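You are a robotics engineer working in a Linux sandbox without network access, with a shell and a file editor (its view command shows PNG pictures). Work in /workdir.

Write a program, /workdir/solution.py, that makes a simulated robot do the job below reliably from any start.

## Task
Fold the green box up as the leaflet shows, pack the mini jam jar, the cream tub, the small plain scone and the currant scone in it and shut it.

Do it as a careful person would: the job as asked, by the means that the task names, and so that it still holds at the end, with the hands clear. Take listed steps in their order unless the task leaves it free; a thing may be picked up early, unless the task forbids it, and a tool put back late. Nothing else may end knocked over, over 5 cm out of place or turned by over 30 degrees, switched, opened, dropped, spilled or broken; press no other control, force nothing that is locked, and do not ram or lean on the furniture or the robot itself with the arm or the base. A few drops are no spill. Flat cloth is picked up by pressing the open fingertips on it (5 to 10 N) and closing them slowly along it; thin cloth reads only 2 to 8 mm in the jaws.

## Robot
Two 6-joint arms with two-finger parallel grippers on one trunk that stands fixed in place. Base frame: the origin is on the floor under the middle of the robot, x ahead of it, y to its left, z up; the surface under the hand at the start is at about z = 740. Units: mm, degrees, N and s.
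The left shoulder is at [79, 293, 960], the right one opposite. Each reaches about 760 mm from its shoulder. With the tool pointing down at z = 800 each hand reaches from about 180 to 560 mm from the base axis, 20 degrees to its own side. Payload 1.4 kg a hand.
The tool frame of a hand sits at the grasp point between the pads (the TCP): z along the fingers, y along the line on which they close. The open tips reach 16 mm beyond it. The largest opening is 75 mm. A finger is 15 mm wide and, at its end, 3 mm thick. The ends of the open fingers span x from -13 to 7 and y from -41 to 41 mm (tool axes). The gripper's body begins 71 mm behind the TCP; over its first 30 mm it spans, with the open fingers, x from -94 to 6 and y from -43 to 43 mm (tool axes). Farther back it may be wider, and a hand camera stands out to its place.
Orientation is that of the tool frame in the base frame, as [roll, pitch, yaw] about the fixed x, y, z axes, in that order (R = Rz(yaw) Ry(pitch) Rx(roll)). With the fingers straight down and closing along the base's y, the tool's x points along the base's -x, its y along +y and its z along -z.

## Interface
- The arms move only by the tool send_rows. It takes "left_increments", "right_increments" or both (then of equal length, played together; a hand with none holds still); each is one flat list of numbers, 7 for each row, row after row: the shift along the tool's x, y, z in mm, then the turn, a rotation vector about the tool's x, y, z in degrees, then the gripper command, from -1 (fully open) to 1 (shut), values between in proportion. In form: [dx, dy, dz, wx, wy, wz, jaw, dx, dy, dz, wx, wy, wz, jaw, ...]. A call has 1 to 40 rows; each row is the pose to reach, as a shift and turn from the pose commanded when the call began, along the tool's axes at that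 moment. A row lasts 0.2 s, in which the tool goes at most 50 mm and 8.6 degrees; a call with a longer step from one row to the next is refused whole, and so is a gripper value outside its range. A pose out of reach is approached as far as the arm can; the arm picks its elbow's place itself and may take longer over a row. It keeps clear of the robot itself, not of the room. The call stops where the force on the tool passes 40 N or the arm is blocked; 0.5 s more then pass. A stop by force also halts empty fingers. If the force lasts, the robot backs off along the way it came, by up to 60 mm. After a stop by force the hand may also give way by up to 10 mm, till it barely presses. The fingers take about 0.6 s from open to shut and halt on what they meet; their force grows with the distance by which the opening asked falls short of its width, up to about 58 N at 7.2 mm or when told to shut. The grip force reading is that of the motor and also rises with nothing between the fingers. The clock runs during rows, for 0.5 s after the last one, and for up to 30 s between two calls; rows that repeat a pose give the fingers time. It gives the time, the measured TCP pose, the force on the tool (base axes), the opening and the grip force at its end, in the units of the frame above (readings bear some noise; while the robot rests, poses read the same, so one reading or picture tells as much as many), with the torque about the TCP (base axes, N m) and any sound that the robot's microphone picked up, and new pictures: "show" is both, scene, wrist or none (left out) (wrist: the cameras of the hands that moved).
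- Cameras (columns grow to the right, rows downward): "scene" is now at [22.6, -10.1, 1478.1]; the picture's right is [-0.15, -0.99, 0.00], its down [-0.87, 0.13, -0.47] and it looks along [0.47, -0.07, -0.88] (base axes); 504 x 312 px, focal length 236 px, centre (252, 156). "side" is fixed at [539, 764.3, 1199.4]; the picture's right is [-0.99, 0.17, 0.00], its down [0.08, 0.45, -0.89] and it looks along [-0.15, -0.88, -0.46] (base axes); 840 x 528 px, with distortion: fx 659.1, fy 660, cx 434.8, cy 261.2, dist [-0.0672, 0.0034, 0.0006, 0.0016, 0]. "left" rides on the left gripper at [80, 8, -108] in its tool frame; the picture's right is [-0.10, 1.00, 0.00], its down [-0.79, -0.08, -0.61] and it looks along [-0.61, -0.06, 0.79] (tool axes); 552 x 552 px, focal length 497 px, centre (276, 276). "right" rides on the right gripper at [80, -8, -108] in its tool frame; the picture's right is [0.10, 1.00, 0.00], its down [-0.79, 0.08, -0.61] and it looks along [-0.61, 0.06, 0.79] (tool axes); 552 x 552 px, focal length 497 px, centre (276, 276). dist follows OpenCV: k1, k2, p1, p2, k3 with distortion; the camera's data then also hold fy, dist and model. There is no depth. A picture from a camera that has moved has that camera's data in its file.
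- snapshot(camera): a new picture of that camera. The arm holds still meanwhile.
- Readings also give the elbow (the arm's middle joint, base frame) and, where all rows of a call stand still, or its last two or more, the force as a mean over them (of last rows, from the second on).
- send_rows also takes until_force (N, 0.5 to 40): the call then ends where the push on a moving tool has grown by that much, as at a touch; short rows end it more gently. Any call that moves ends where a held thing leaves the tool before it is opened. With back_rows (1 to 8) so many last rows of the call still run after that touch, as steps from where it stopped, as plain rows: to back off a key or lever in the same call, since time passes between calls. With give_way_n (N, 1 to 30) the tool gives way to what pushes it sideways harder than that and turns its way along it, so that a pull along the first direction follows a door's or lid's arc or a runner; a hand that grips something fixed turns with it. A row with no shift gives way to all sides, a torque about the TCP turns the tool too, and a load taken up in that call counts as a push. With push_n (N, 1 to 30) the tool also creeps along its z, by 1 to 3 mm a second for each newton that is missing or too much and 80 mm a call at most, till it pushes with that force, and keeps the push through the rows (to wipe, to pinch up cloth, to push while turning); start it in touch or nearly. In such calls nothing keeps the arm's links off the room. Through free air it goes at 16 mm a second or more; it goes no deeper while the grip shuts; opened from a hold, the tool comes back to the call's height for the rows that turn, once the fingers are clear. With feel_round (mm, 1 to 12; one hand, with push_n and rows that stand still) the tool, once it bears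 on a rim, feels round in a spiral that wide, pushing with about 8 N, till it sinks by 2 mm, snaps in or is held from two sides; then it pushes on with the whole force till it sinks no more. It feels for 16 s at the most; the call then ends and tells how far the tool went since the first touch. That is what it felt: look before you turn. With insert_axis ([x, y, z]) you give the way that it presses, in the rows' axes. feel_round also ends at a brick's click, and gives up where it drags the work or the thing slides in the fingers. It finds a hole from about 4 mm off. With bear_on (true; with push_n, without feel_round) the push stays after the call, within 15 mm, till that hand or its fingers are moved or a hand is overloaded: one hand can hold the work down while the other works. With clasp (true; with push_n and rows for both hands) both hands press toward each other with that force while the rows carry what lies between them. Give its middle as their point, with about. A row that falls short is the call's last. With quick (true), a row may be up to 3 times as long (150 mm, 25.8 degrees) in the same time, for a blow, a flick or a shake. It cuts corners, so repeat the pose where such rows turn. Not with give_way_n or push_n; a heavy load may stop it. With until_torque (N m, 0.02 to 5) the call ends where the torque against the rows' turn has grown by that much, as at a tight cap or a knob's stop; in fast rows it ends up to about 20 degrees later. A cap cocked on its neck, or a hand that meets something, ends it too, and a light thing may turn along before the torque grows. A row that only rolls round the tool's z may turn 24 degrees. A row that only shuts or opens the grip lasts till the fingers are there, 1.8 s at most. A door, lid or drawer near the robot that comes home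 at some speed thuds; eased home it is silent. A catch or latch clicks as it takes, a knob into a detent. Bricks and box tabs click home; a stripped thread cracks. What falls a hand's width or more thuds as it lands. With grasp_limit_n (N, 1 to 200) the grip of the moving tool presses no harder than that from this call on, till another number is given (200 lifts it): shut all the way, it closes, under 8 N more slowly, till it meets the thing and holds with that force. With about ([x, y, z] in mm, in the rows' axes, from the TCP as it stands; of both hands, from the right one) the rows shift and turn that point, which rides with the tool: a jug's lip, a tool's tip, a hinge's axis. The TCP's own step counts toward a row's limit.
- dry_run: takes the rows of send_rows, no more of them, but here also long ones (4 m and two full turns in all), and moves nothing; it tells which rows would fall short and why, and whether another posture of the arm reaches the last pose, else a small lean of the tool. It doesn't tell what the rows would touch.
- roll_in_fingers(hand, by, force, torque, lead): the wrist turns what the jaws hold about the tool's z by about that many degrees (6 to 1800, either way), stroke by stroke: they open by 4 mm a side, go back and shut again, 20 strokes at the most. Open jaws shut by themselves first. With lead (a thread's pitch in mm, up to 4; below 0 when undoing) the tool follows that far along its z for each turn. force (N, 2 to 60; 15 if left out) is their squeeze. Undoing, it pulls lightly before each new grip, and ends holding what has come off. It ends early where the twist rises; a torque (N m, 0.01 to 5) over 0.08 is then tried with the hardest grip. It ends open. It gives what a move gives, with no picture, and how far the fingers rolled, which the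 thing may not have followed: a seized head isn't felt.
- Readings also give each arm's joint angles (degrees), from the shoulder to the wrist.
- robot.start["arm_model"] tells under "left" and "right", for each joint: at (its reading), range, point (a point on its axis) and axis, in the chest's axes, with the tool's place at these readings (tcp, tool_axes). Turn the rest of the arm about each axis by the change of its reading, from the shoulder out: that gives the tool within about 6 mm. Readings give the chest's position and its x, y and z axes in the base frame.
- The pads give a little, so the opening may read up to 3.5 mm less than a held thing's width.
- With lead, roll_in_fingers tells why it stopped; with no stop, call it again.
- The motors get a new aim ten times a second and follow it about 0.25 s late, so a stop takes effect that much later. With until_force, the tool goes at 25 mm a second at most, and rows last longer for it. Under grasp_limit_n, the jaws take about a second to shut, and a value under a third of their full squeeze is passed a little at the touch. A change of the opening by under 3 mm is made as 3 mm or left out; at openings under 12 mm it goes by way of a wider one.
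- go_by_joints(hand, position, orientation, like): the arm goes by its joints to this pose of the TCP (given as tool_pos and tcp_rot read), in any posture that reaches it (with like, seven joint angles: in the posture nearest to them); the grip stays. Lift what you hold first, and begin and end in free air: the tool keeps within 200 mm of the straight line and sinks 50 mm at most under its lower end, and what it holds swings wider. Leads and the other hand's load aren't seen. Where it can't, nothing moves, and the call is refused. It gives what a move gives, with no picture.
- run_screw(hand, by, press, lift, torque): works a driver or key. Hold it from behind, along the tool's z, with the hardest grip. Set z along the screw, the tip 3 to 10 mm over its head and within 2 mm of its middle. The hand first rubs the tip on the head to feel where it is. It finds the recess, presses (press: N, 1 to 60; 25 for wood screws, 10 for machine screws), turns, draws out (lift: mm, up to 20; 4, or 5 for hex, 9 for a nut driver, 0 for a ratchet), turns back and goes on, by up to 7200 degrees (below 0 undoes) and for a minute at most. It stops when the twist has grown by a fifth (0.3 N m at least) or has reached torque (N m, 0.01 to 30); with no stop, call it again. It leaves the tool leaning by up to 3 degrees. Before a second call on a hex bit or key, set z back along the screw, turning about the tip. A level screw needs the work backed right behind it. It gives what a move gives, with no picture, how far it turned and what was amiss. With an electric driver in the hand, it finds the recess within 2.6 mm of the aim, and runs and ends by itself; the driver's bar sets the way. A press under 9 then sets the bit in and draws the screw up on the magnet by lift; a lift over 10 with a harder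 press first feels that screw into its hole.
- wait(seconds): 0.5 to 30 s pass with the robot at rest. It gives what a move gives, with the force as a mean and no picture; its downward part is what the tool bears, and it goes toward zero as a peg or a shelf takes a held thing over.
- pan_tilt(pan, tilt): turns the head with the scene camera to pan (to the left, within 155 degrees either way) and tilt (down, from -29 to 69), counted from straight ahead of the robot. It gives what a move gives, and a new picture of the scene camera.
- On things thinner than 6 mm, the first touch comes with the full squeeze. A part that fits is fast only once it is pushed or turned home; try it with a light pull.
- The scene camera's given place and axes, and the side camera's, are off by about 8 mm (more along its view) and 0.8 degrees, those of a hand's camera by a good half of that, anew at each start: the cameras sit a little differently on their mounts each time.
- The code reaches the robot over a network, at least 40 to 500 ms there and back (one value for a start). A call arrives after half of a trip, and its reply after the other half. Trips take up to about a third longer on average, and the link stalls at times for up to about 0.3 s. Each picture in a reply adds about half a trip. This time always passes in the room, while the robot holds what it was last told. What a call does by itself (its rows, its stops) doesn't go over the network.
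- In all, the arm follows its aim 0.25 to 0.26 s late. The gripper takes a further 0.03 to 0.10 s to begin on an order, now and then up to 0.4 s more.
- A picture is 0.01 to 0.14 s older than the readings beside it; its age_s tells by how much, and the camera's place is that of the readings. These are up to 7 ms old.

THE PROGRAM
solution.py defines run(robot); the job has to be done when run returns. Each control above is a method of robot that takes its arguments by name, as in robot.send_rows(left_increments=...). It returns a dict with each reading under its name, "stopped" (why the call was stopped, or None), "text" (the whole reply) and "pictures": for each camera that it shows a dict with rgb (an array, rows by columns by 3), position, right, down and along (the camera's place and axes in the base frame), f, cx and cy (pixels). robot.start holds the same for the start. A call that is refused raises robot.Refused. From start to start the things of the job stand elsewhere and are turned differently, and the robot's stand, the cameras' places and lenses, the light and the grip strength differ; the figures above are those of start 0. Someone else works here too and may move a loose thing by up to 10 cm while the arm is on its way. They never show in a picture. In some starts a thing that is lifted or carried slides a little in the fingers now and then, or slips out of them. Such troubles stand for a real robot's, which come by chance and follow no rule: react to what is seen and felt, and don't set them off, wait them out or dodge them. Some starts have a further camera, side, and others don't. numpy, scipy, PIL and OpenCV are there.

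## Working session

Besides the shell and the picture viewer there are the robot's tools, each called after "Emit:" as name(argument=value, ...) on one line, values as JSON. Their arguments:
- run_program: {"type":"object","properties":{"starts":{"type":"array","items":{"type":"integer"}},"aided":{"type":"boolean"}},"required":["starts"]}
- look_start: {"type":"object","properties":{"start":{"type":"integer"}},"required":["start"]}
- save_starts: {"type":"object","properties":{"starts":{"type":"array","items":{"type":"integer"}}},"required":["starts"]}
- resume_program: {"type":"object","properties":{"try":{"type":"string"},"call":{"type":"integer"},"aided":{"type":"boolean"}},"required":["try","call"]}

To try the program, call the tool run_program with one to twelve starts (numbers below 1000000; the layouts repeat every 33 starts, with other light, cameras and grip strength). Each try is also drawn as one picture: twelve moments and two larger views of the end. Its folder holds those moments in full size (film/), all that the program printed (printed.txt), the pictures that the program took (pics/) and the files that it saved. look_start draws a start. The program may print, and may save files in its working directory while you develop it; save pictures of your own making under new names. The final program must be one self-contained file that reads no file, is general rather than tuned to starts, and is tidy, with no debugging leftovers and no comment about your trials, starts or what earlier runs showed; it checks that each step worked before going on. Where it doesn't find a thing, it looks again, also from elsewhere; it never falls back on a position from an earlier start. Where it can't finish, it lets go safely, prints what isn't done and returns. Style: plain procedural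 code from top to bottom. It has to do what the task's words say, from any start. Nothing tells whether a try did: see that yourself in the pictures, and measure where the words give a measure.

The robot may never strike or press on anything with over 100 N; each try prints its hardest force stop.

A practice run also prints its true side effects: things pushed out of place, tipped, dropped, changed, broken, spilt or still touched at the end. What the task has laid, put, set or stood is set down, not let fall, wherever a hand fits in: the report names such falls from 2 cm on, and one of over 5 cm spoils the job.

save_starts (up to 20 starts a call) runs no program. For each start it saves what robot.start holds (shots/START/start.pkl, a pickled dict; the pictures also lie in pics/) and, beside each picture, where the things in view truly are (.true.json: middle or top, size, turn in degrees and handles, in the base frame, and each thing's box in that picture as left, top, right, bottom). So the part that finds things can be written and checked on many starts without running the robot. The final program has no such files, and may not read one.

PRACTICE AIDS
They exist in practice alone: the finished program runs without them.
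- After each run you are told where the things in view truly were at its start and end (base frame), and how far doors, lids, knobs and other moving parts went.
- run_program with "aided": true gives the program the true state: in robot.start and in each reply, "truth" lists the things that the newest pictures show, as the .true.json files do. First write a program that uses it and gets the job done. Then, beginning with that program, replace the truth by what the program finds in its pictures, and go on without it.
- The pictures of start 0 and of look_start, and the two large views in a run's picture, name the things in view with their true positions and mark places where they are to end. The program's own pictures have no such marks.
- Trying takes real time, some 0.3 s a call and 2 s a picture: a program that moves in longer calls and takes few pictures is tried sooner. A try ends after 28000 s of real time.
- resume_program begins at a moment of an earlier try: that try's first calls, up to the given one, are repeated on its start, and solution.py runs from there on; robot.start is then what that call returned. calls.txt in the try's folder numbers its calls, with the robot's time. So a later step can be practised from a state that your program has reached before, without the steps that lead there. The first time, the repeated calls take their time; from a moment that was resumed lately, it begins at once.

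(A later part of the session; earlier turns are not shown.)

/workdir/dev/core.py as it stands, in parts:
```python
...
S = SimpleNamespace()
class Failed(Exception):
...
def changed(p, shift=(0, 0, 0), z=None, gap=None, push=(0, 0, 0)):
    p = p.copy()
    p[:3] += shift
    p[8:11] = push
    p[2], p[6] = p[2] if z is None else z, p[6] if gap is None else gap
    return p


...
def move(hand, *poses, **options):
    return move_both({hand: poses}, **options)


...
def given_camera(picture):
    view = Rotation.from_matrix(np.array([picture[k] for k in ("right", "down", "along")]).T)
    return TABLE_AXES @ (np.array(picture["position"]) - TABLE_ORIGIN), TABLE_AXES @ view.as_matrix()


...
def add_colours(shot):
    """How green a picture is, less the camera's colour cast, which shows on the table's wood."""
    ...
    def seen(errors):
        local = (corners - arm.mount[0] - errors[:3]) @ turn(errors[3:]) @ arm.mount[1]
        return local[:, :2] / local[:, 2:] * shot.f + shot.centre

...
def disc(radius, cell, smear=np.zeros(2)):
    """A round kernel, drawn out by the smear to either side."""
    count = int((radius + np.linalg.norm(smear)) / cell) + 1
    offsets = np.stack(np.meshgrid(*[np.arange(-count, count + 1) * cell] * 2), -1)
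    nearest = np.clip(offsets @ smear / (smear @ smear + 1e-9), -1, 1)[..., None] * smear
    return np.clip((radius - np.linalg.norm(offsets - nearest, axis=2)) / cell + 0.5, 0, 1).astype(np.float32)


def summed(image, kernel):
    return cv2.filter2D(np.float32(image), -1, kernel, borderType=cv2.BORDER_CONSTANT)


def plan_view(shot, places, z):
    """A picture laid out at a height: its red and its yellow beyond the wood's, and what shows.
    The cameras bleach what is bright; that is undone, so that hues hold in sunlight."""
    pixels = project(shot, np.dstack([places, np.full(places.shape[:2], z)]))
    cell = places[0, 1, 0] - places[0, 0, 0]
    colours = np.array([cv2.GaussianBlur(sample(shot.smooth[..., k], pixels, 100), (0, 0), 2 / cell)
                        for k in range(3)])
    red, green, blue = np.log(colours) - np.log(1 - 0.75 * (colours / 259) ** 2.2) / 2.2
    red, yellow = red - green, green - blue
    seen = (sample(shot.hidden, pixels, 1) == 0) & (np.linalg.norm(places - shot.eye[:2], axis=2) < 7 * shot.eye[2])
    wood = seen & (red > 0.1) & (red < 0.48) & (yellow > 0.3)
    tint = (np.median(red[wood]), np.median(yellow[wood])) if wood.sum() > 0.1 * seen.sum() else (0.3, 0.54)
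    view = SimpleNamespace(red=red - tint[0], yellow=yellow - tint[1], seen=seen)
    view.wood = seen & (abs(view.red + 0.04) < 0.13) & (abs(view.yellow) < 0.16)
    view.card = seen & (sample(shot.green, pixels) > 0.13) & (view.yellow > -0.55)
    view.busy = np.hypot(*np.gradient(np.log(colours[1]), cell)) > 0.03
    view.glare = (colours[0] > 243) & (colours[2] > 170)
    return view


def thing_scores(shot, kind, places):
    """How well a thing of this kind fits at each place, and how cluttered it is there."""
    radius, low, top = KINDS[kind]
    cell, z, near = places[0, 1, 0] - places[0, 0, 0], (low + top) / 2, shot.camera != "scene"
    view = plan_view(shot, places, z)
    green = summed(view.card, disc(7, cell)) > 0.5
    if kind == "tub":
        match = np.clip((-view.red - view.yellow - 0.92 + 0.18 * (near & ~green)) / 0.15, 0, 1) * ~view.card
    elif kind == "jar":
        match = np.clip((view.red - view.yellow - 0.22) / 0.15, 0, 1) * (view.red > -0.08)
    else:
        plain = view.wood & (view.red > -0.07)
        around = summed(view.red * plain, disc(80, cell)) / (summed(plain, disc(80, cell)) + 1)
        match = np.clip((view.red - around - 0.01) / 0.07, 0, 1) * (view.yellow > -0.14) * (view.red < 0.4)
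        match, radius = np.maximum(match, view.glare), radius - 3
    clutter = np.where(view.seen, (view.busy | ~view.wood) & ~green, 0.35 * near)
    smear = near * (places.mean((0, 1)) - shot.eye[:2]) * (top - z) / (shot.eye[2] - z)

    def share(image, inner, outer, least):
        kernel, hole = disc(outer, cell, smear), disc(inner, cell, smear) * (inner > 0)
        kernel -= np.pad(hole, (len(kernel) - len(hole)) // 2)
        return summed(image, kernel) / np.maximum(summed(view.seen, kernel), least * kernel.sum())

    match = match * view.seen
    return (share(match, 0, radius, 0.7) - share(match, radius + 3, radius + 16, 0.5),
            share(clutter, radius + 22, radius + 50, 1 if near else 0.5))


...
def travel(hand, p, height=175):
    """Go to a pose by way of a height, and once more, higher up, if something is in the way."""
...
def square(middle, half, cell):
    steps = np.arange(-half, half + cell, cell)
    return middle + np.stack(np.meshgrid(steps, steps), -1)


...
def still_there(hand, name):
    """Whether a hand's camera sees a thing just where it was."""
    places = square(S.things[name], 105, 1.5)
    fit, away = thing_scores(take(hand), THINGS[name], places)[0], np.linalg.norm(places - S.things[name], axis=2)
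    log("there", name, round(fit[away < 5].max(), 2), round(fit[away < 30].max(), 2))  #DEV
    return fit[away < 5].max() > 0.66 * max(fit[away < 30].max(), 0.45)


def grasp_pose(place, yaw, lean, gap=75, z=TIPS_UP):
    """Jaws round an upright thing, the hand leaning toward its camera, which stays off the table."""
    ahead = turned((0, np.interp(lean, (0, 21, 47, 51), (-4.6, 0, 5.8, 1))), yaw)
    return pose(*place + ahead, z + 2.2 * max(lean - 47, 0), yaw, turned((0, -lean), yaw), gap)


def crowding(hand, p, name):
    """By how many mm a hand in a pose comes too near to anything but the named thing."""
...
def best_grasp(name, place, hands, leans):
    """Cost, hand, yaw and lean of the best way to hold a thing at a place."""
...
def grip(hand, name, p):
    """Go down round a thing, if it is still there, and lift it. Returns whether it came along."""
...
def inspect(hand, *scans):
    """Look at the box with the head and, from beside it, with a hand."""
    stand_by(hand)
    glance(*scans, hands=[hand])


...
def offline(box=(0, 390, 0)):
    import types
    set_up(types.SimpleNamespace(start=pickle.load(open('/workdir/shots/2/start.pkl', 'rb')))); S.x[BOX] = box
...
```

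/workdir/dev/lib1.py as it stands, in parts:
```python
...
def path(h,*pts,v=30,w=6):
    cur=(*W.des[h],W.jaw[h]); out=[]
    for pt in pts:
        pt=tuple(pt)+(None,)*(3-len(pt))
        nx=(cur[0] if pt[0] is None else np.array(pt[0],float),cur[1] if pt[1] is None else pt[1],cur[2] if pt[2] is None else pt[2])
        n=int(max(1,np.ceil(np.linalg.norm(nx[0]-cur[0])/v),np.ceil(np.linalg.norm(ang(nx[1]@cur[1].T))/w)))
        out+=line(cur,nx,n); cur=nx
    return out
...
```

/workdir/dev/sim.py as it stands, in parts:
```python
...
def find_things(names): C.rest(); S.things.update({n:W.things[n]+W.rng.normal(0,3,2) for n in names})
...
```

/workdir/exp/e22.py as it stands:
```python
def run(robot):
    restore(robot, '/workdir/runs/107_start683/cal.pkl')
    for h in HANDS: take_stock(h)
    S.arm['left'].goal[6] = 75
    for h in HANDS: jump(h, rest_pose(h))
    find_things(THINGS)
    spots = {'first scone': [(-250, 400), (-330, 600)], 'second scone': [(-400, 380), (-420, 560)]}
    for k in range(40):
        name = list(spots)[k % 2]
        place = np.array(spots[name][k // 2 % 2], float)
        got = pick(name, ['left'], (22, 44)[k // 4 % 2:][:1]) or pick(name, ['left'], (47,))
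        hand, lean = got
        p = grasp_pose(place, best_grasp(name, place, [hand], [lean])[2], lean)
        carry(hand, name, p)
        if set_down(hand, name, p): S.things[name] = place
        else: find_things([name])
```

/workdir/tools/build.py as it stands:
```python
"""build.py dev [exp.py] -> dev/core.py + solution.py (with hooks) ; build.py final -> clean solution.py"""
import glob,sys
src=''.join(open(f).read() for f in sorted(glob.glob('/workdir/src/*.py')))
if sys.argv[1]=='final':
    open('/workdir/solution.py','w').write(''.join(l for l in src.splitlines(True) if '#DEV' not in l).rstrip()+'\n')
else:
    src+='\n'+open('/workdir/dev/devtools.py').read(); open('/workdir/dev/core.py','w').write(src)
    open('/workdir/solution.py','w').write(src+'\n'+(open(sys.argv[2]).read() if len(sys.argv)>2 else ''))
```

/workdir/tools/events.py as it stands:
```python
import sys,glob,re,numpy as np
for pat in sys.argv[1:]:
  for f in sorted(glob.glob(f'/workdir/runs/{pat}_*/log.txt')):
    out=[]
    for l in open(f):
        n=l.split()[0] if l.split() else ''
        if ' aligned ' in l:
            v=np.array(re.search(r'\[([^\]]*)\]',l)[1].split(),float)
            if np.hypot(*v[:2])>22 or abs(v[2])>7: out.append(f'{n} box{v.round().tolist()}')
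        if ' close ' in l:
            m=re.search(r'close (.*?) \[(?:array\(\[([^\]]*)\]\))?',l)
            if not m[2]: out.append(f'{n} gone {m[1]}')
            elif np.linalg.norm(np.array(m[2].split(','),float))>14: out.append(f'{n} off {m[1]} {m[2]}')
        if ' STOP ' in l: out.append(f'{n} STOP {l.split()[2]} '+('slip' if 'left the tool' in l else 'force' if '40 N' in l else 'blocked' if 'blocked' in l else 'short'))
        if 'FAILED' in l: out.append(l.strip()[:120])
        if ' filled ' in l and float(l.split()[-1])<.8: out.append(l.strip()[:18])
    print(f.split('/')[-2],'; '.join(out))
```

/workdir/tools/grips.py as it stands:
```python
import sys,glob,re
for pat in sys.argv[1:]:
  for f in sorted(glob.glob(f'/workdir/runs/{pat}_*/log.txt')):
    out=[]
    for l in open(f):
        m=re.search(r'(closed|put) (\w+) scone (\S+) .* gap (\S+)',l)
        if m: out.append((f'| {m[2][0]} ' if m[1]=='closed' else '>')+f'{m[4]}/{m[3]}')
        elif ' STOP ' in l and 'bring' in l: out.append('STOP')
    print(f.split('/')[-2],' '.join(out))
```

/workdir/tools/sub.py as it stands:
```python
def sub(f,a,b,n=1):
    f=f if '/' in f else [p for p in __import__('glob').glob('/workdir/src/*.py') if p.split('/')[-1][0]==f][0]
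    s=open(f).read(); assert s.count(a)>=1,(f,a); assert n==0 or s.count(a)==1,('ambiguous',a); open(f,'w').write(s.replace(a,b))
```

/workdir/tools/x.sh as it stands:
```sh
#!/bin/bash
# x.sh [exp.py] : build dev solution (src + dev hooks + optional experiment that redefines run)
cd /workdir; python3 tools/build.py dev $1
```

```bash
cd /workdir && cat > /tmp/ov.py <<'EOF'
import inspect
_src=inspect.getsource(thing_scores).replace("(summed(plain, disc(80, cell)) + 1)","(summed(plain | view.card, disc(80, cell)) + 1)")
exec(_src)
EOF
cat > /tmp/t.py <<'EOF'
import sys,json,types; sys.path.insert(0,'/workdir/dev')
import core as C
from core import *
import pickle
offline()
st=pickle.load(open('/workdir/runs/107_start683/cal.pkl','rb')); S.__dict__.update(st)
def load(path):
    j=json.load(open(path[:-4]+'.json')); rgb=cv2.imread(path)[...,::-1]
    pic=dict(j,rgb=rgb); eye,view=given_camera(pic)
    s=types.SimpleNamespace(camera='left',rgb=rgb,f=j['f'],centre=np.array([j['cx'],j['cy']]),eye=eye,view=view,axes=view)
    s.hidden=np.zeros(rgb.shape[:2],np.uint8); s.hidden[230:]=1; add_colours(s); return s
print(inspect.getsource(project) if (inspect:=__import__('inspect')) else '')
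for f in ('157','159'):
    s=load(f'/workdir/runs/113_start683/pics/{f}_left.png')
    P=square(np.array([-249.4,396.4]),105,1.5)
    a=C.thing_scores(s,'scone',P)[0].max()
    g=dict(C.__dict__); exec(open('/tmp/ov.py').read(),g)
    print(f,a,g['thing_scores'](s,'scone',P)[0].max())
EOF
python3 /tmp/t.py 2>&1 | tail -12; time python3 dev/bench.py hand 2>&1 | grep scone; python3 dev/bench.py /tmp/ov.py hand 2>&1 | grep scone
```

```text
def project(shot, points):
    local = (points - shot.eye) @ shot.view
    return local[..., :2] / np.maximum(local[..., 2:], 1) * shot.f + shot.centre

157 0.5761781 0.7770463
159 0.16045395 0.35068178
scone 1st n=167 el 34-71 score [0.59 0.67 0.75] along [-4.9 -2.4 -0.   1.8  5.9] across [-5.  -0.3  5.1] 093_start343/pics/096_left.png
scone 2nd n= 70 el 39-44 score [-0.05  0.57  0.64] along [ -5.4  -1.6   1.1   3.2 112.1] across [-83.9   0.4   4.3] 100_start378/pics/407_left.png
scone 2nd n= 89 el 13-38 score [-0.05  0.5   0.63] along [ -7.4  -2.1   2.1   7.1 123. ] across [-124.8   -0.2    4.7] 092_start352/pics/357_left.png
scone 1st n=167 el 34-71 score [0.59 0.67 0.75] along [-4.9 -2.4 -0.   1.8  5.9] across [-5.  -0.3  5.1] 093_start343/pics/096_left.png
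scone 2nd n= 70 el 39-44 score [-0.05  0.57  0.64] along [ -5.4  -1.6   1.1   3.2 112.1] across [-83.9   0.4   4.3] 100_start378/pics/407_left.png
scone 2nd n= 89 el 13-38 score [-0.05  0.5   0.63] along [ -7.4  -2.1   2.1   7.1 123. ] across [-124.8   -0.2    4.7] 092_start352/pics/357_left.png
real	0m23.169s
user	0m43.536s
sys	0m1.496s
```

```bash
cd /workdir && cat > /tmp/ed.py <<'EOF'
import sys
sys.path.insert(0,'tools')
from sub import sub
sub('e', "(summed(plain, disc(80, cell)) + 1)", "(summed(plain | view.card, disc(80, cell)) + 1)")
sub('f', '''def best_grasp(name, place, hands, leans):
    """Cost, hand, yaw and lean of the best way to hold a thing at a place."""
    options = []
    for hand in hands:
        out = place - S.arm[hand].links[0][:2]
        heading = np.degrees(np.arctan2(-out[0], out[1]))
        options += [(crowding(hand, grasp_pose(place, heading + twist, lean), name) + abs(twist) / 20
                     + abs(lean - 22) / 15 + 4 * max(lean - 47, 0) + np.linalg.norm(out) / 200, hand, heading + twist, lean)
                    for twist in (0, 20, -20, 45, -45, 70, -70, 90, -90) for lean in leans]
    return min(options)
''', '''def best_grasp(name, place, hands, leans, tried=()):
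    """Cost, hand, yaw and lean of the best way to hold a thing at a place. Yaws tried in vain cost more."""
    options = []
    for hand in hands:
        out = place - S.arm[hand].links[0][:2]
        for twist in (0, 20, -20, 45, -45, 70, -70, 90, -90):
            yaw = np.degrees(np.arctan2(-out[0], out[1])) + twist
            cost = abs(twist) / 20 + np.linalg.norm(out) / 200 + 2 * sum(abs(yaw - other) < 30 for other in tried)
            options += [(cost + crowding(hand, grasp_pose(place, yaw, lean), name) + abs(lean - 22) / 15
                         + 4 * max(lean - 47, 0), hand, yaw, lean) for lean in leans]
    return min(options)
''')
sub('f', '''    """Go down round a thing, if it is still there, and lift it. Returns whether it came along."""
    travel(hand, changed(p, z=58), 100)
    if not still_there(hand, name):
        return False
    move(hand, p, step=12)
''', '''    """Go down round a thing and lift it. Returns whether it came along."""
    move(hand, p, step=12)
''')
sub('f', '''    for _ in range(7):
        cost, hand, yaw, lean = best_grasp(name, S.things[name], hands, leans)
''', '''    tried = []
    for attempt in range(8):
        cost, hand, yaw, lean = best_grasp(name, S.things[name], hands, leans, tried)
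''')
sub('f', '''            if grip(hand, name, p):
                return hand, lean
        find_things([name])
''', '''            travel(hand, changed(p, z=58), 100)
            if (attempt > 3 or still_there(hand, name)) and grip(hand, name, p):
                return hand, lean
        tried.append(yaw)
        find_things([name])
''')
sub('f', '''    costs += np.maximum(span - 455 - 4.5 * lean, 0) + np.maximum(span - 540, 0) / 10 + np.maximum(340 - places[:, 1], 0)
''', '''    costs += np.maximum(span - 455 - 4.5 * lean, 0) + np.maximum(span - 540, 0) / 10
    costs += np.maximum(340 - places[:, 1], 0) + 2 * np.maximum(abs(places[:, 0]) - 550, 0)
''')
EOF
python3 /tmp/ed.py; tools/x.sh; (time python3 dev/sim.py all 18 23 17 29 21 20 2>&1 | cut -c1-330 | tail -30)
```

```text
    bend fold_first_ear/draw_up_ear -3 ('right', [-73, 422, 42, -18, -18, -19])
    bend fold_first_ear/fold_back_ear -2 ('right', [-149, 459, 10, 2, 14, -15])
    bend fold_left/hold_front -10 ('right', [-168, 362, 124, 88, 18, 10])
    bend hold_front/set_jaws -8 ('right', [-182, 355, 81, 88, 18, 10])
    bend hold_front/carry_box -6 ('right', [-182, 351, 74, 89, 18, 7])
    box-leaflet hold_front/carry_box -36 [-85, 378, 0]
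    box-leaflet stand_by/travel -36 [-85, 378, 0]
    box-leaflet fold_left/carry_box -36 [-85, 378, 0]
    box-leaflet fold_left/raise_side -36 [-85, 378, 0]
    box-leaflet raise_side/travel -36 [-85, 378, 0]
    box-leaflet fold_left/let_go -36 [-85, 378, 0]
    box-leaflet hold_front/travel -36 [-85, 378, 0]
    box-leaflet fold_right/hold_front -36 [-85, 378, 0]
    box-leaflet hold_front/set_jaws -36 [-85, 378, 0]
    box-leaflet fold_front_ear/travel -36 [-85, 378, 0]
    arms fold_right/fold_front_ear 8 [-26, 326, 43, 15, 12, -8]
    box-leaflet fold_right/fold_front_ear -36 [-85, 378, 0]
    box-leaflet fold_right/raise_side -36 [-85, 378, 0]
    box-leaflet swing_back_wall/travel -36 [-85, 378, 0]
    box-leaflet stand_back_wall/swing_back_wall -36 [-85, 378, 0]
    box-leaflet swing_back_wall/set_jaws -36 [-85, 378, 0]
    box-leaflet fold_box/stand_back_wall -36 [-85, 378, 0]
    wall pick/travel -6 ('wall', [437, 299, 150, -51, 0, 0])
21 site [(75, 388, 0), (75, 388, 0), (45, 395, -10), (45, 400, 0), [27, 59]] drags 4 parks 3 rows 3069 calls 325 
    platform drag/drag 6 [206, 357, 3, 0, 20, -25]
    leaflet fold_first_ear/draw_up_ear 5 [217, 467, 1, -8, 14, -2]
    leaflet fold_first_ear/fold_back_ear 3 [204, 480, 3, -8, 48, -17]
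    arms fold_left/fold_front_ear 9 [16, 336, 43, -15, -12, -8]
    bend fold_wings/leave_tuck -4 ('right', [195, 466, 256, 88, 60, 2])
20 site [(0, 388, 0), (-60, 388, 0), (-65, 400, 0), (-65, 400, 0), [39, 49]] drags 4 parks 3 rows 3069 calls 326 
real	1m12.439s
user	2m7.581s
sys	0m3.352s
```

```bash
cd /workdir && python3 dev/sim.py all 18 23 19 2>&1 | cut -c1-200 | tail -14; tools/x.sh exp/e22.py
```

```text
18 site [(0, 388, 0), (-95, 388, 0), (-105, 400, 0), (-105, 400, 0), [45, 44]] drags 3 parks 3 rows 3106 calls 328 
23 site [(0, 388, 0), (-5, 388, 0), (-5, 385, 0), (-40, 395, 0), [34, 54]] drags 7 parks 4 rows 3320 calls 351 
    thing drag/drag 0 ('first scone', [-449, 438], [-362, 358, 3, 0, -25, 0])
19 site [(0, 388, 0), (0, 388, 0), (0, 400, 0), (0, 400, 0), [27, 54]] drags 4 parks 2 rows 2991 calls 313 
```

Emit:
resume_program(try="107_start683", call=62, aided=true)

```text
start 683: the program ran to its end; ended at 1319 s after 510 calls; force stops 0; side effects: none; picture: runs/114_start683/film.png
truly, at the start (base frame, mm): green box middle [444.0, 213.0, 742.0], turned -59.0 degrees; mini jam jar middle [505.0, -182.0, 761.0], turned 75.0 degrees; green box inside top [447.0, 215.0, 743.0], turned -59.0 degrees; cream tub middle [433.0, -154.0, 757.0], turned -9.0 degrees; small plain scone middle [620.0, 322.0, 761.0], turned -52.0 degrees; currant scone middle [627.0, 425.0, 761.0], turned 0.0 degrees; green box left front ear middle [299.0, 275.0, 741.0], turned to 0.0 degrees (shut 90.0, open 0.0); green box left outer wall middle [374.0, 331.0, 742.0], turned to 0.0 degrees (shut 90.0, open 0.0); green box left wall top middle [356.0, 362.0, 742.0], turned to -0.0 degrees (shut 90.0, open 0.0); green box left inner wall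 middle [337.0, 393.0, 742.0], turned to 0.0 degrees (shut 90.0, open 0.0); green box front wall middle [362.0, 165.0, 741.0], turned to 0.0 degrees (shut 90.0, open 0.0); green box left back ear middle [459.0, 370.0, 742.0], turned to 0.0 degrees (shut 90.0, open 0.0); green box right front ear middle [428.0, 56.0, 742.0], turned to -0.0 degrees (shut 90.0, open 0.0); green box back wall middle [525.0, 261.0, 741.0], turned to -0.0 degrees (shut 90.0, open 0.0); striped candy cane middle [399.0, 534.0, 786.0], turned -90.0 degrees; green box left lid wing middle [546.0, 409.0, 741.0], turned to 0.0 degrees (shut 90.0, open 0.0)
truly, at the end (base frame, mm): green box middle [444.0, 213.0, 741.0], turned -59.0 degrees; mini jam jar middle [628.0, -238.0, 761.0], turned 67.0 degrees; green box inside top [447.0, 215.0, 743.0], turned -59.0 degrees; cream tub middle [519.0, -368.0, 757.0], turned -37.0 degrees; small plain scone middle [599.0, 322.0, 761.0], turned -9.0 degrees; currant scone middle [560.0, 408.0, 761.0], turned 0.0 degrees; green box left lid wing middle [546.0, 410.0, 741.0], turned to -0.0 degrees (shut 90.0, open 0.0); green box lid middle [605.0, 309.0, 741.0], turned to -0.0 degrees (shut 90.0, open 0.0); green box left back ear middle [459.0, 371.0, 742.0], turned to 0.0 degrees (shut 90.0, open 0.0); gingerbread chimney middle [499.0, 537.0, 784.0], turned -90.0 degrees; green box tuck flap middle [682.0, 354.0, 741.0], turned to 0.0 degrees (shut 90.0, open 0.0); green box back wall middle [525.0, 262.0, 741.0], turned to -0.0 degrees (shut 90.0, open 0.0); pointed fir biscuit middle [449.0, 572.0, 791.0], turned -90.0 degrees; striped candy cane middle [399.0, 534.0, 786.0], turned -90.0 degrees; gingerbread roof panel middle [549.0, 620.0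, 798.0], turned -90.0 degrees; green box left outer wall middle [374.0, 331.0, 742.0], turned to 0.0 degrees (shut 90.0, open 0.0)
truly, parts that move: green box left front ear turns from 90 (shut) to 0 (open) degrees: 0 at the start, 0 to 0 on the way, 0 at the end; green box left outer wall turns from 90 (shut) to 0 (open) degrees: 0 at the start, 0 to 0 on the way, 0 at the end; green box left wall top turns from 90 (shut) to 0 (open) degrees: -0 at the start, -0 to -0 on the way, -0 at the end; green box left inner wall turns from 90 (shut) to 0 (open) degrees: 0 at the start, 0 to 0.1 on the way, 0 at the end; green box front wall turns from 90 (shut) to 0 (open) degrees: 0 at the start, 0 to 0 on the way, 0 at the end; green box left back ear turns from 90 (shut) to 0 (open) degrees: 0 at the start, 0 to 0 on the way, 0 at the end; green box right front ear turns from 90 (shut) to 0 (open) degrees: -0 at the start, -0 to -0 on the way, 0 at the end; green box back wall turns from 90 (shut) to 0 (open) degrees: -0 at the start, -0 to -0 on the way, -0 at the end
```

```bash
cd /workdir && python3 tools/grips.py 114; grep " there " runs/114_start683/log.txt | awk '{print $5}' | tr '\n' ' '; python3 tools/events.py 114
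```

```text
114_start683 | f 40.6/4.1 >40.6/4.2 | s 39.8/4.1 >39.8/4.8 | f 40.3/3.5 >40.3/4.1 | s 41.0/3.2 >41.0/3.1 | f 40.6/3.4 >40.6/3.3 | s 40.1/4.2 >40.1/3.7 | f 42.7/1.8 >42.7/1.9 | s 40.3/3.9 >40.3/3.6 | f 42.0/2.9 >42.0/2.3 | s 40.6/4.2 >40.6/4.3 | f 42.0/2.7 >42.0/2.3 | s 40.3/4.5 >40.3/3.9 | f 41.8/3.2 >40.3/4.1 | s 41.8/2.9 >41.8/2.4 | f 41.5/3.3 >41.5/3.4 | s 40.1/4.2 >40.1/4.0 | f 42.2/3.3 >42.2/1.8 | s 40.3/3.7 >40.3/3.8 | f 42.2/2.2 >42.2/2.6 | s 41.8/2.2 >41.8/2.5 | f 40.6/3.8 >40.6/3.4 | s 41.8/2.3 >41.5/2.4 | f 42.5/1.9 >42.5/2.2 | s 41.8/3.0 >41.8/2.5 | f 40.3/3.4 >40.3/3.7 | s 39.8/4.7 >39.8/4.0 | f 42.2/2.5 >42.0/2.4 | s 41.8/2.3 >41.8/3.1 | f 40.1/4.1 >40.1/4.3 | s 42.0/2.4 >42.0/1.9 | f 42.7/1.9 >40.8/3.9 | s 41.8/2.2 >41.5/2.7 | f 41.5/3.3 >41.8/3.7 | s 40.3/3.8 >40.3/3.9 | f 41.8/2.8 >41.8/2.4 | s 42.5/1.9 >39.6/4.3 | f 39.8/4.0 >39.8/3.9 | s 41.8/2.9 >41.8/2.5 | f 40.3/3.3 >40.3/3.7 | s 41.8/2.7 >41.8/2.3
0.69 0.65 0.28 0.29 0.68 0.68 0.67 0.66 0.48 0.57 0.67 0.65 0.32 0.62 0.67 0.66 0.48 0.58 0.67 0.65 0.32 0.67 0.67 0.66 0.49 0.57 0.67 0.63 0.33 0.68 0.67 0.67 0.49 0.57 0.67 0.65 0.31 0.67 0.66 0.63 0.47 0.55 114_start683 
```

```bash
cd /workdir && cat > /tmp/ov.py <<'EOF'
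import inspect
exec(inspect.getsource(plan_view).replace("wood.sum() > 0.1 * seen.sum()","wood.sum() > 0.2 * seen.sum()"))
exec(inspect.getsource(thing_scores))
EOF
tools/x.sh; python3 /tmp/t.py 2>&1 | tail -2;  python3 dev/bench.py hand 2>&1 | cut -c1-150; python3 dev/bench.py /tmp/ov.py hand 2>&1 | cut -c1-150
```

```text
157 0.7770463 0.7770463
159 0.35068178 0.82524985
jar   1st n= 92 el 49-71 score [0.84 0.94 0.97] along [-9.7 -1.2  0.9  2.   4. ] across [-2.2  1.1  5.9] 096_start380/pics/097_right.png
jar   2nd n= 44 el 39-50 score [-0.12  0.79  0.88] along [ -4.6  -2.5  -0.3   4.5 120.5] across [-138.1    0.8    4.2] 096_start387/pics/363_right.png
jar   2nd n= 48 el 19-38 score [-0.14  0.65  0.76] along [-14.   -2.7   0.4   4.1 123.8] across [-95.5  -0.2   2.1] 099_start400/pics/363_right.png
tub   1st n= 70 el 44-72 score [0.84 0.89 0.94] along [-5.9 -1.3 -0.1  1.2  2.4] across [-1.4  1.3  7.1] 100_start425/pics/141_right.png
tub   2nd n= 42 el 38-46 score [-0.07  0.79  0.86] along [-5.6 -2.2 -0.8  2.  47.6] across [-131.7    1.5    5.6] 092_start347/pics/064_right.png
tub   2nd n= 28 el 18-35 score [0.57 0.64 0.74] along [-4.6 -2.4 -0.2  1.8  6.2] across [-1.3  0.8  3.1] 093_start336/pics/382_right.png
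scone 1st n=167 el 34-71 score [0.59 0.67 0.75] along [-4.9 -2.4 -0.   1.8  5.9] across [-5.  -0.3  5.1] 093_start343/pics/096_left.png
scone 2nd n= 70 el 39-44 score [-0.05  0.57  0.64] along [ -5.4  -1.6   1.1   3.2 112.1] across [-83.9   0.4   4.3] 100_start378/pics/407_left.png
scone 2nd n= 89 el 13-38 score [-0.05  0.5   0.63] along [ -7.4  -2.1   2.1   7.1 123. ] across [-124.8   -0.2    4.7] 092_start352/pics/357_left.png
jar   1st n= 92 el 49-71 score [0.84 0.94 0.97] along [-9.7 -1.2  0.9  2.   4. ] across [-2.2  1.1  5.9] 096_start380/pics/097_right.png
jar   2nd n= 44 el 39-50 score [-0.12  0.79  0.88] along [ -4.6  -2.5  -0.3   4.5 120.5] across [-138.1    0.8    4.2] 096_start387/pics/363_right.png
jar   2nd n= 48 el 19-38 score [-0.14  0.65  0.76] along [-14.   -2.7   0.4   4.1 123.8] across [-95.5  -0.2   2.1] 099_start400/pics/363_right.png
tub   1st n= 70 el 44-72 score [0.84 0.89 0.94] along [-5.9 -1.3 -0.1  1.2  2.4] across [-1.4  1.3  7.1] 100_start425/pics/141_right.png
tub   2nd n= 42 el 38-46 score [-0.07  0.79  0.86] along [-5.6 -2.2 -0.8  2.  47.6] across [-131.7    1.5    5.6] 092_start347/pics/064_right.png
tub   2nd n= 28 el 18-35 score [0.57 0.64 0.74] along [-4.6 -2.4 -0.2  1.8  6.3] across [-1.3  0.7  3.1] 093_start336/pics/382_right.png
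scone 1st n=167 el 34-71 score [0.59 0.67 0.75] along [-4.9 -2.4 -0.   1.8  5.9] across [-5.  -0.3  5.1] 093_start343/pics/096_left.png
scone 2nd n= 70 el 39-44 score [-0.05  0.57  0.64] along [ -5.4  -1.6   1.1   3.2 112.1] across [-83.9   0.4   4.3] 100_start378/pics/407_left.png
scone 2nd n= 89 el 13-38 score [-0.05  0.5   0.63] along [ -7.4  -2.1   2.1   7.1 123. ] across [-124.8   -0.2    4.7] 092_start352/pics/357_left.png
```

```bash
cd /workdir && python3 - <<'EOF'
import sys
sys.path.insert(0,'tools')
from sub import sub
sub('e', "wood.sum() > 0.1 * seen.sum()", "wood.sum() > 0.2 * seen.sum()")
EOF
tools/x.sh
```

```text
(no output)
```

Emit:
run_program(starts=[684,685,686,687,688,689,690,691,692,711,716,722], aided=true)

```text
start 684: the program ran to its end; ended at 935 s after 453 calls; force stops 0; side effects: none; picture: runs/115_start684/film.png
truly, at the start (base frame, mm): green box middle [396.0, -3.0, 741.0], turned -83.0 degrees; mini jam jar middle [533.0, -450.0, 761.0], turned -31.0 degrees; green box inside top [400.0, -3.0, 743.0], turned -83.0 degrees; cream tub middle [476.0, -316.0, 757.0], turned -110.0 degrees; small plain scone middle [584.0, 181.0, 760.0], turned 50.0 degrees; currant scone middle [527.0, 287.0, 758.0], turned -121.0 degrees; green box left front ear middle [288.0, 112.0, 741.0], turned to -0.0 degrees (shut 90.0, open 0.0); green box left outer wall middle [380.0, 132.0, 741.0], turned to -0.0 degrees (shut 90.0, open 0.0); green box left wall top middle [375.0, 168.0, 741.0], turned to 0.0 degrees (shut 90.0, open 0.0); green box left inner wall middle [371.0, 204.0, 741.0], turned to 0.0 degrees (shut 90.0, open 0.0); green box front wall middle [302.0, -15.0, 741.0], turned to 0.0 degrees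 (shut 90.0, open 0.0); green box right front ear middle [319.0, -141.0, 741.0], turned to -0.0 degrees (shut 90.0, open 0.0); green box right inner wall middle [421.0, -211.0, 741.0], turned to 0.0 degrees (shut 90.0, open 0.0); green box right wall top middle [417.0, -175.0, 741.0], turned to 0.0 degrees (shut 90.0, open 0.0); green box left back ear middle [473.0, 134.0, 741.0], turned to 0.0 degrees (shut 90.0, open 0.0); green box right outer wall middle [413.0, -139.0, 741.0], turned to -0.0 degrees (shut 90.0, open 0.0)
truly, at the end (base frame, mm): green box middle [384.0, -27.0, 741.0], turned -91.0 degrees; mini jam jar middle [360.0, -71.0, 764.0], turned -16.0 degrees; green box inside top [388.0, -27.0, 743.0], turned -91.0 degrees; cream tub middle [406.0, -47.0, 760.0], turned -109.0 degrees; small plain scone middle [408.0, 15.0, 761.0], turned 63.0 degrees; currant scone middle [361.0, -9.0, 761.0], turned -121.0 degrees; striped candy cane middle [349.0, 384.0, 786.0], turned -90.0 degrees; gingerbread fence middle [349.0, 468.0, 770.0], turned -90.0 degrees; pointed fir biscuit middle [399.0, 422.0, 791.0], turned -90.0 degrees; red door biscuit middle [349.0, 551.0, 777.0], turned -90.0 degrees; flat-topped fir biscuit middle [399.0, 518.0, 785.0], turned -90.0 degrees; gingerbread chimney middle [449.0, 387.0, 784.0], turned -90.0 degrees; gingerbread side wall middle [449.0, 501.0, 784.0], turned -90.0 degrees; gingerbread roof panel middle [499.0, 470.0, 798.0], turned -90.0 degrees; slotted biscuit stand middle [449.0, 470.0, 751.0], turned -90.0 degrees; doorway gable middle [549.0, 470.0, 815.0], turned -90.0 degrees
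truly, parts that move: green box left front ear turns from 90 (shut) to 0 (open) degrees: -0 at the start, -76.9 to 172 on the way, 89.5 at the end; green box left outer wall turns from 90 (shut) to 0 (open) degrees: -0 at the start, -0 to 90.4 on the way, 89.6 at the end; green box left wall top turns from 90 (shut) to 0 (open) degrees: 0 at the start, -0.9 to 98.4 on the way, 82.8 at the end; green box left inner wall turns from 90 (shut) to 0 (open) degrees: 0 at the start, -0.7 to 105.8 on the way, 96.5 at the end; green box front wall turns from 90 (shut) to 0 (open) degrees: 0 at the start, 0 to 160.9 on the way, 89.2 at the end; green box right front ear turns from 90 (shut) to 0 (open) degrees: -0 at the start, -76.9 to 172 on the way, 89.5 at the end; green box right inner wall turns from 90 (shut) to 0 (open) degrees: 0 at the start, 0 to 109.8 on the way, 97 at the end; green box right wall top turns from 90 (shut) to 0 (open) degrees: 0 at the start, 0 to 98.7 on the way, 82.3 at the end

start 685: the program ran to its end; ended at 954 s after 475 calls; force stops 0; side effects: none; picture: runs/115_start685/film.png
truly, at the start (base frame, mm): green box middle [390.0, 30.0, 741.0], turned -89.0 degrees; mini jam jar middle [422.0, -294.0, 761.0], turned -10.0 degrees; green box inside top [394.0, 30.0, 743.0], turned -89.0 degrees; cream tub middle [518.0, -263.0, 757.0], turned -53.0 degrees; small plain scone middle [592.0, 225.0, 758.0], turned 76.0 degrees; currant scone middle [330.0, 327.0, 758.0], turned 57.0 degrees; green box left outer wall middle [388.0, 167.0, 741.0], turned to 0.0 degrees (shut 90.0, open 0.0); green box left wall top middle [388.0, 203.0, 741.0], turned to 0.0 degrees (shut 90.0, open 0.0); green box left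 front ear middle [295.0, 156.0, 741.0], turned to -0.0 degrees (shut 90.0, open 0.0); green box left inner wall middle [387.0, 239.0, 741.0], turned to 0.0 degrees (shut 90.0, open 0.0); green box left back ear middle [481.0, 159.0, 741.0], turned to 0.0 degrees (shut 90.0, open 0.0); green box front wall middle [295.0, 29.0, 741.0], turned to 0.0 degrees (shut 90.0, open 0.0); green box back wall middle [484.0, 31.0, 741.0], turned to -0.0 degrees (shut 90.0, open 0.0); green box right front ear middle [298.0, -98.0, 741.0], turned to -0.0 degrees (shut 90.0, open 0.0); green box right wall top middle [392.0, -143.0, 741.0], turned to 0.0 degrees (shut 90.0, open 0.0); green box right outer wall middle [391.0, -106.0, 741.0], turned to 0.0 degrees (shut 90.0, open 0.0)
truly, at the end (base frame, mm): green box middle [387.0, -4.0, 741.0], turned -92.0 degrees; mini jam jar middle [410.0, -26.0, 764.0], turned -14.0 degrees; green box inside top [391.0, -4.0, 743.0], turned -92.0 degrees; cream tub middle [363.0, -48.0, 760.0], turned -65.0 degrees; small plain scone middle [413.0, 37.0, 761.0], turned 80.0 degrees; currant scone middle [360.0, 14.0, 761.0], turned 71.0 degrees; striped candy cane middle [349.0, 434.0, 786.0], turned -90.0 degrees; pointed fir biscuit middle [399.0, 472.0, 791.0], turned -90.0 degrees; gingerbread fence middle [349.0, 518.0, 770.0], turned -90.0 degrees; gingerbread chimney middle [449.0, 437.0, 784.0], turned -90.0 degrees; flat-topped fir biscuit middle [399.0, 568.0, 785.0], turned -90.0 degrees; red door biscuit middle [349.0, 601.0, 777.0], turned -90.0 degrees; gingerbread side wall middle [449.0, 551.0, 784.0], turned -90.0 degrees; gingerbread roof panel middle [499.0, 520.0, 798.0], turned -90.0 degrees; slotted biscuit stand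 middle [449.0, 520.0, 751.0], turned -90.0 degrees; doorway gable middle [549.0, 520.0, 815.0], turned -90.0 degrees
truly, parts that move: green box left outer wall turns from 90 (shut) to 0 (open) degrees: 0 at the start, 0 to 90.4 on the way, 89.6 at the end; green box left wall top turns from 90 (shut) to 0 (open) degrees: 0 at the start, -0.5 to 98.6 on the way, 82.1 at the end; green box left front ear turns from 90 (shut) to 0 (open) degrees: -0 at the start, -73.9 to 172 on the way, 89.6 at the end; green box left inner wall turns from 90 (shut) to 0 (open) degrees: 0 at the start, -0.3 to 109.3 on the way, 97.2 at the end; green box left back ear turns from 90 (shut) to 0 (open) degrees: 0 at the start, -1.2 to 169.7 on the way, 89.6 at the end; green box front wall turns from 90 (shut) to 0 (open) degrees: 0 at the start, 0 to 160.1 on the way, 89.2 at the end; green box back wall turns from 90 (shut) to 0 (open) degrees: -0 at the start, -0 to 91.1 on the way, 91.1 at the end; green box right front ear turns from 90 (shut) to 0 (open) degrees: -0 at the start, -73.9 to 172 on the way, 89.5 at the end

start 686: the program ran to its end; ended at 930 s after 471 calls; force stops 0; side effects: none; picture: runs/115_start686/film.png
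truly, at the start (base frame, mm): green box middle [457.0, 42.0, 741.0], turned -96.0 degrees; mini jam jar middle [290.0, -259.0, 761.0], turned 164.0 degrees; green box inside top [461.0, 42.0, 743.0], turned -96.0 degrees; cream tub middle [424.0, -299.0, 757.0], turned -113.0 degrees; small plain scone middle [603.0, 259.0, 758.0], turned 43.0 degrees; currant scone middle [299.0, 279.0, 758.0], turned -99.0 degrees; green box right front ear middle [351.0, -75.0, 741.0], turned to -0.0 degrees (shut 90.0, open 0.0); green box right outer wall middle [443.0, -93.0, 741.0], turned to 0.0 degrees (shut 90.0, open 0.0); green box right wall top middle [439.0, -129.0, 741.0], turned to 0.0 degrees (shut 90.0, open 0.0); green box right inner wall middle [435.0, -165.0, 741.0], turned to 0.0 degrees (shut 90.0, open 0.0); green box front wall middle [363.0, 52.0, 741.0], turned to 0.0 degrees (shut 90.0, open 0.0); green box left front ear middle [377.0, 179.0, 741.0], turned to -0.0 degrees (shut 90.0, open 0.0); green box right back ear middle [536.0, -94.0, 741.0], turned to 0.0 degrees (shut 90.0, open 0.0); green box left outer wall middle [471.0, 178.0, 741.0], turned to 0.0 degrees (shut 90.0, open 0.0); green box left wall top middle [475.0, 214.0, 741.0], turned to 0.0 degrees (shut 90.0, open 0.0); green box left inner wall middle [479.0, 250.0, 741.0], turned to 0.0 degrees (shut 90.0, open 0.0)
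truly, at the end (base frame, mm): green box middle [388.0, 9.0, 741.0], turned -90.0 degrees; mini jam jar middle [413.0, -11.0, 764.0], turned 108.0 degrees; green box inside top [392.0, 9.0, 743.0], turned -90.0 degrees; cream tub middle [366.0, -36.0, 760.0], turned -116.0 degrees; small plain scone middle [365.0, 27.0, 761.0], turned 47.0 degrees; currant scone middle [411.0, 52.0, 761.0], turned -47.0 degrees; striped candy cane middle [349.0, 434.0, 786.0], turned -90.0 degrees; pointed fir biscuit middle [399.0, 472.0, 791.0], turned -90.0 degrees; gingerbread fence middle [349.0, 518.0, 770.0], turned -90.0 degrees; gingerbread chimney middle [449.0, 437.0, 784.0], turned -90.0 degrees; flat-topped fir biscuit middle [399.0, 568.0, 785.0], turned -90.0 degrees; red door biscuit middle [349.0, 601.0, 777.0], turned -90.0 degrees; gingerbread side wall middle [449.0, 551.0, 784.0], turned -90.0 degrees; gingerbread roof panel middle [499.0, 520.0, 798.0], turned -90.0 degrees; slotted biscuit stand middle [449.0, 520.0, 751.0], turned -90.0 degrees; doorway gable middle [549.0, 520.0, 815.0], turned -90.0 degrees
truly, parts that move: green box right front ear turns from 90 (shut) to 0 (open) degrees: -0 at the start, -74.3 to 172 on the way, 89.5 at the end; green box right outer wall turns from 90 (shut) to 0 (open) degrees: 0 at the start, 0 to 90.4 on the way, 89.6 at the end; green box right wall top turns from 90 (shut) to 0 (open) degrees: 0 at the start, -0.4 to 98.5 on the way, 83 at the end; green box right inner wall turns from 90 (shut) to 0 (open) degrees: 0 at the start, -0.3 to 106.6 on the way, 96.4 at the end; green box front wall turns from 90 (shut) to 0 (open) degrees: 0 at the start, 0 to 160.3 on the way, 89.2 at the end; green box left front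 ear turns from 90 (shut) to 0 (open) degrees: -0 at the start, -74.3 to 172 on the way, 89.5 at the end; green box right back ear turns from 90 (shut) to 0 (open) degrees: 0 at the start, 0 to 172 on the way, 89.6 at the end; green box left outer wall turns from 90 (shut) to 0 (open) degrees: 0 at the start, 0 to 90.4 on the way, 89.6 at the end

start 687: the program ran to its end; ended at 1060 s after 447 calls; force stops 0; side effects: none; picture: runs/115_start687/film.png
truly, at the start (base frame, mm): green box middle [416.0, 23.0, 741.0], turned -81.0 degrees; mini jam jar middle [575.0, -191.0, 761.0], turned 15.0 degrees; green box inside top [420.0, 24.0, 743.0], turned -81.0 degrees; cream tub middle [491.0, -281.0, 757.0], turned 134.0 degrees; small plain scone middle [697.0, 355.0, 758.0], turned -123.0 degrees; currant scone middle [683.0, 260.0, 758.0], turned 21.0 degrees; striped candy cane middle [399.0, 484.0, 786.0], turned -90.0 degrees; green box right front ear middle [343.0, -117.0, 741.0], turned to -0.0 degrees (shut 90.0, open 0.0); green box front wall middle [323.0, 9.0, 741.0], turned to 0.0 degrees (shut 90.0, open 0.0); gingerbread fence middle [399.0, 568.0, 770.0], turned -90.0 degrees; pointed fir biscuit middle [449.0, 522.0, 791.0], turned -90.0 degrees; green box right outer wall middle [436.0, -112.0, 741.0], turned to 0.0 degrees (shut 90.0, open 0.0); green box right wall top middle [442.0, -148.0, 741.0], turned to 0.0 degrees (shut 90.0, open 0.0); red door biscuit middle [399.0, 651.0, 777.0], turned -90.0 degrees; gingerbread chimney middle [499.0, 487.0, 784.0], turned -90.0 degrees; flat-topped fir biscuit middle [449.0, 618.0, 785.0], turned -90.0 degrees
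truly, at the end (base frame, mm): green box middle [395.0, 5.0, 741.0], turned -92.0 degrees; mini jam jar middle [369.0, -40.0, 764.0], turned 0.0 degrees; green box inside top [399.0, 5.0, 743.0], turned -92.0 degrees; cream tub middle [372.0, 21.0, 760.0], turned 132.0 degrees; small plain scone middle [415.0, -13.0, 761.0], turned -129.0 degrees; currant scone middle [419.0, 48.0, 761.0], turned 24.0 degrees; striped candy cane middle [399.0, 484.0, 786.0], turned -90.0 degrees; pointed fir biscuit middle [449.0, 522.0, 791.0], turned -90.0 degrees; gingerbread fence middle [399.0, 568.0, 770.0], turned -90.0 degrees; gingerbread chimney middle [499.0, 487.0, 784.0], turned -90.0 degrees; flat-topped fir biscuit middle [449.0, 618.0, 785.0], turned -90.0 degrees; red door biscuit middle [399.0, 651.0, 777.0], turned -90.0 degrees; gingerbread side wall middle [499.0, 601.0, 784.0], turned -90.0 degrees; gingerbread roof panel middle [549.0, 570.0, 798.0], turned -90.0 degrees; slotted biscuit stand middle [499.0, 570.0, 751.0], turned -90.0 degrees; green box left wall top middle [398.0, 105.0, 808.0], turned to 82.3 degrees (shut 90.0, open 0.0)
truly, parts that move: green box right front ear turns from 90 (shut) to 0 (open) degrees: -0 at the start, -74.1 to 172 on the way, 89.5 at the end; green box front wall turns from 90 (shut) to 0 (open) degrees: 0 at the start, 0 to 160.2 on the way, 89.2 at the end; green box right outer wall turns from 90 (shut) to 0 (open) degrees: 0 at the start, 0 to 90.4 on the way, 89.6 at the end; green box right wall top turns from 90 (shut) to 0 (open) degrees: 0 at the start, -0.1 to 98.8 on the way, 82.2 at the end; green box right inner wall turns from 90 (shut) to 0 (open) degrees: 0 at the start, -0.1 to 103.5 on the way,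 97.2 at the end; green box left front ear turns from 90 (shut) to 0 (open) degrees: -0 at the start, -74.1 to 172 on the way, 89.7 at the end; green box left inner wall turns from 90 (shut) to 0 (open) degrees: 0 at the start, 0 to 110.1 on the way, 97 at the end; green box left wall top turns from 90 (shut) to 0 (open) degrees: 0 at the start, 0 to 98.4 on the way, 82.3 at the end

start 688: the program ran to its end; ended at 987 s after 454 calls; force stops 0; side effects: none; picture: runs/115_start688/film.png
truly, at the start (base frame, mm): green box middle [444.0, 16.0, 741.0], turned -100.0 degrees; mini jam jar middle [551.0, -327.0, 761.0], turned -97.0 degrees; green box inside top [448.0, 15.0, 743.0], turned -100.0 degrees; cream tub middle [473.0, -338.0, 757.0], turned 38.0 degrees; small plain scone middle [501.0, 325.0, 758.0], turned -63.0 degrees; currant scone middle [647.0, 267.0, 758.0], turned 115.0 degrees; striped candy cane middle [349.0, 434.0, 786.0], turned -90.0 degrees; gingerbread fence middle [349.0, 518.0, 770.0], turned -90.0 degrees; pointed fir biscuit middle [399.0, 472.0, 791.0], turned -90.0 degrees; red door biscuit middle [349.0, 601.0, 777.0], turned -90.0 degrees; flat-topped fir biscuit middle [399.0, 568.0, 785.0], turned -90.0 degrees; gingerbread chimney middle [449.0, 437.0, 784.0], turned -90.0 degrees; gingerbread side wall middle [449.0, 551.0, 784.0], turned -90.0 degrees; slotted biscuit stand middle [449.0, 520.0, 751.0], turned -90.0 degrees; gingerbread roof panel middle [499.0, 520.0, 798.0], turned -90.0 degrees; doorway gable middle [549.0, 520.0, 815.0], turned -90.0 degrees
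truly, at the end (base frame, mm): green box middle [392.0, 11.0, 741.0], turned -89.0 degrees; mini jam jar middle [366.0, -36.0, 764.0], turned -99.0 degrees; green box inside top [396.0, 11.0, 743.0], turned -89.0 degrees; cream tub middle [414.0, -8.0, 760.0], turned 46.0 degrees; small plain scone middle [411.0, 56.0, 761.0], turned -62.0 degrees; currant scone middle [367.0, 27.0, 761.0], turned 119.0 degrees; striped candy cane middle [349.0, 434.0, 786.0], turned -90.0 degrees; pointed fir biscuit middle [399.0, 472.0, 791.0], turned -90.0 degrees; gingerbread fence middle [349.0, 518.0, 770.0], turned -90.0 degrees; gingerbread chimney middle [449.0, 437.0, 784.0], turned -90.0 degrees; flat-topped fir biscuit middle [399.0, 568.0, 785.0], turned -90.0 degrees; red door biscuit middle [349.0, 601.0, 777.0], turned -90.0 degrees; gingerbread side wall middle [449.0, 551.0, 784.0], turned -90.0 degrees; gingerbread roof panel middle [499.0, 520.0, 798.0], turned -90.0 degrees; slotted biscuit stand middle [449.0, 520.0, 751.0], turned -90.0 degrees; doorway gable middle [549.0, 520.0, 815.0], turned -90.0 degrees
truly, parts that move: green box right inner wall turns from 90 (shut) to 0 (open) degrees: 0 at the start, -0.1 to 108.9 on the way, 97.9 at the end; green box front wall turns from 90 (shut) to 0 (open) degrees: 0 at the start, 0 to 160.1 on the way, 89.2 at the end; green box back wall turns from 90 (shut) to 0 (open) degrees: -0 at the start, -0 to 91.1 on the way, 91.1 at the end; green box right front ear turns from 90 (shut) to 0 (open) degrees: -0 at the start, -74.2 to 172 on the way, 89.6 at the end; green box right outer wall turns from 90 (shut) to 0 (open) degrees: 0 at the start, 0 to 90.4 on the way, 89.6 at the end; green box left front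 ear turns from 90 (shut) to 0 (open) degrees: -0 at the start, -74.2 to 172 on the way, 89.6 at the end; green box left outer wall turns from 90 (shut) to 0 (open) degrees: 0 at the start, 0 to 90.4 on the way, 89.6 at the end; green box right wall top turns from 90 (shut) to 0 (open) degrees: 0 at the start, -0.2 to 98.5 on the way, 81.4 at the end

start 689: the program ran to its end; ended at 1311 s after 550 calls; force stops 0; side effects: tea fruit broken; picture: runs/115_start689/film.png
truly, at the start (base frame, mm): green box middle [471.0, 192.0, 742.0], turned -47.0 degrees; mini jam jar middle [352.0, -271.0, 761.0], turned -131.0 degrees; green box inside top [474.0, 195.0, 744.0], turned -47.0 degrees; cream tub middle [219.0, 62.0, 757.0], turned 8.0 degrees; small plain scone middle [273.0, 431.0, 758.0], turned -168.0 degrees; currant scone middle [447.0, 449.0, 758.0], turned 175.0 degrees; green box front wall middle [402.0, 128.0, 743.0], turned to 0.0 degrees (shut 90.0, open 0.0); striped candy cane middle [299.0, 534.0, 786.0], turned -90.0 degrees; green box left inner wall middle [329.0, 345.0, 742.0], turned to 0.1 degrees (shut 90.0, open 0.0); green box left wall top middle [353.0, 319.0, 742.0], turned to 0.1 degrees (shut 90.0, open 0.0); green box left front ear middle [316.0, 222.0, 742.0], turned to -0.0 degrees (shut 90.0, open 0.0); gingerbread chimney middle [399.0, 537.0, 784.0], turned -90.0 degrees; green box left outer wall middle [378.0, 292.0, 742.0], turned to 0.2 degrees (shut 90.0, open 0.0); green box right front ear middle [490.0, 35.0, 744.0], turned to 1.2 degrees (shut 90.0, open 0.0); pointed fir biscuit middle [349.0, 572.0, 791.0], turned -90.0 degrees; green box left back ear middle [453.0, 349.0, 742.0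], turned to 0.2 degrees (shut 90.0, open 0.0)
truly, at the end (base frame, mm): green box middle [383.0, 148.0, 741.0], turned -89.0 degrees; mini jam jar middle [406.0, 128.0, 764.0], turned -136.0 degrees; green box inside top [387.0, 148.0, 743.0], turned -89.0 degrees; cream tub middle [360.0, 163.0, 760.0], turned -130.0 degrees; small plain scone middle [405.0, 192.0, 761.0], turned 138.0 degrees; currant scone middle [363.0, 103.0, 761.0], turned 101.0 degrees; striped candy cane middle [299.0, 534.0, 786.0], turned -90.0 degrees; gingerbread chimney middle [401.0, 542.0, 784.0], turned -89.0 degrees; pointed fir biscuit middle [349.0, 573.0, 791.0], turned -90.0 degrees; green box left wall top middle [381.0, 248.0, 808.0], turned to 81.1 degrees (shut 90.0, open 0.0); green box left front ear middle [347.0, 247.0, 774.0], turned to 89.6 degrees (shut 90.0, open 0.0); gingerbread fence middle [299.0, 618.0, 770.0], turned -90.0 degrees; green box left outer wall middle [381.0, 251.0, 775.0], turned to 89.7 degrees (shut 90.0, open 0.0); green box left lid wing middle [382.0, 239.0, 781.0], turned to 91.2 degrees (shut 90.0, open 0.0); green box left inner wall middle [381.0, 244.0, 776.0], turned to 98.2 degrees (shut 90.0, open 0.0); green box left back ear middle [415.0, 248.0, 773.0], turned to 89.6 degrees (shut 90.0, open 0.0)
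truly, parts that move: green box front wall turns from 90 (shut) to 0 (open) degrees: 0 at the start, 0 to 159.6 on the way, 89.2 at the end; green box left inner wall turns from 90 (shut) to 0 (open) degrees: 0.1 at the start, 0 to 108.4 on the way, 98.2 at the end; green box left wall top turns from 90 (shut) to 0 (open) degrees: 0.1 at the start, 0 to 98.6 on the way, 81.1 at the end; green box left front ear turns from 90 (shut) to 0 (open) degrees: -0 at the start, -72.4 to 172 on the way, 89.6 at the end; green box left outer wall turns from 90 (shut) to 0 (open) degrees: 0.2 at the start, -0.1 to 90.4 on the way, 89.7 at the end; green box right front ear turns from 90 (shut) to 0 (open) degrees: 1.2 at the start, -72.4 to 172 on the way, 89.5 at the end; green box left back ear turns from 90 (shut) to 0 (open) degrees: 0.2 at the start, 0.2 to 172 on the way, 89.6 at the end; green box back wall turns from 90 (shut) to 0 (open) degrees: 0.1 at the start, -0.1 to 92.2 on the way, 91.1 at the end

start 690: the program ran to its end; ended at 1064 s after 454 calls; force stops 0; side effects: none; picture: runs/115_start690/film.png
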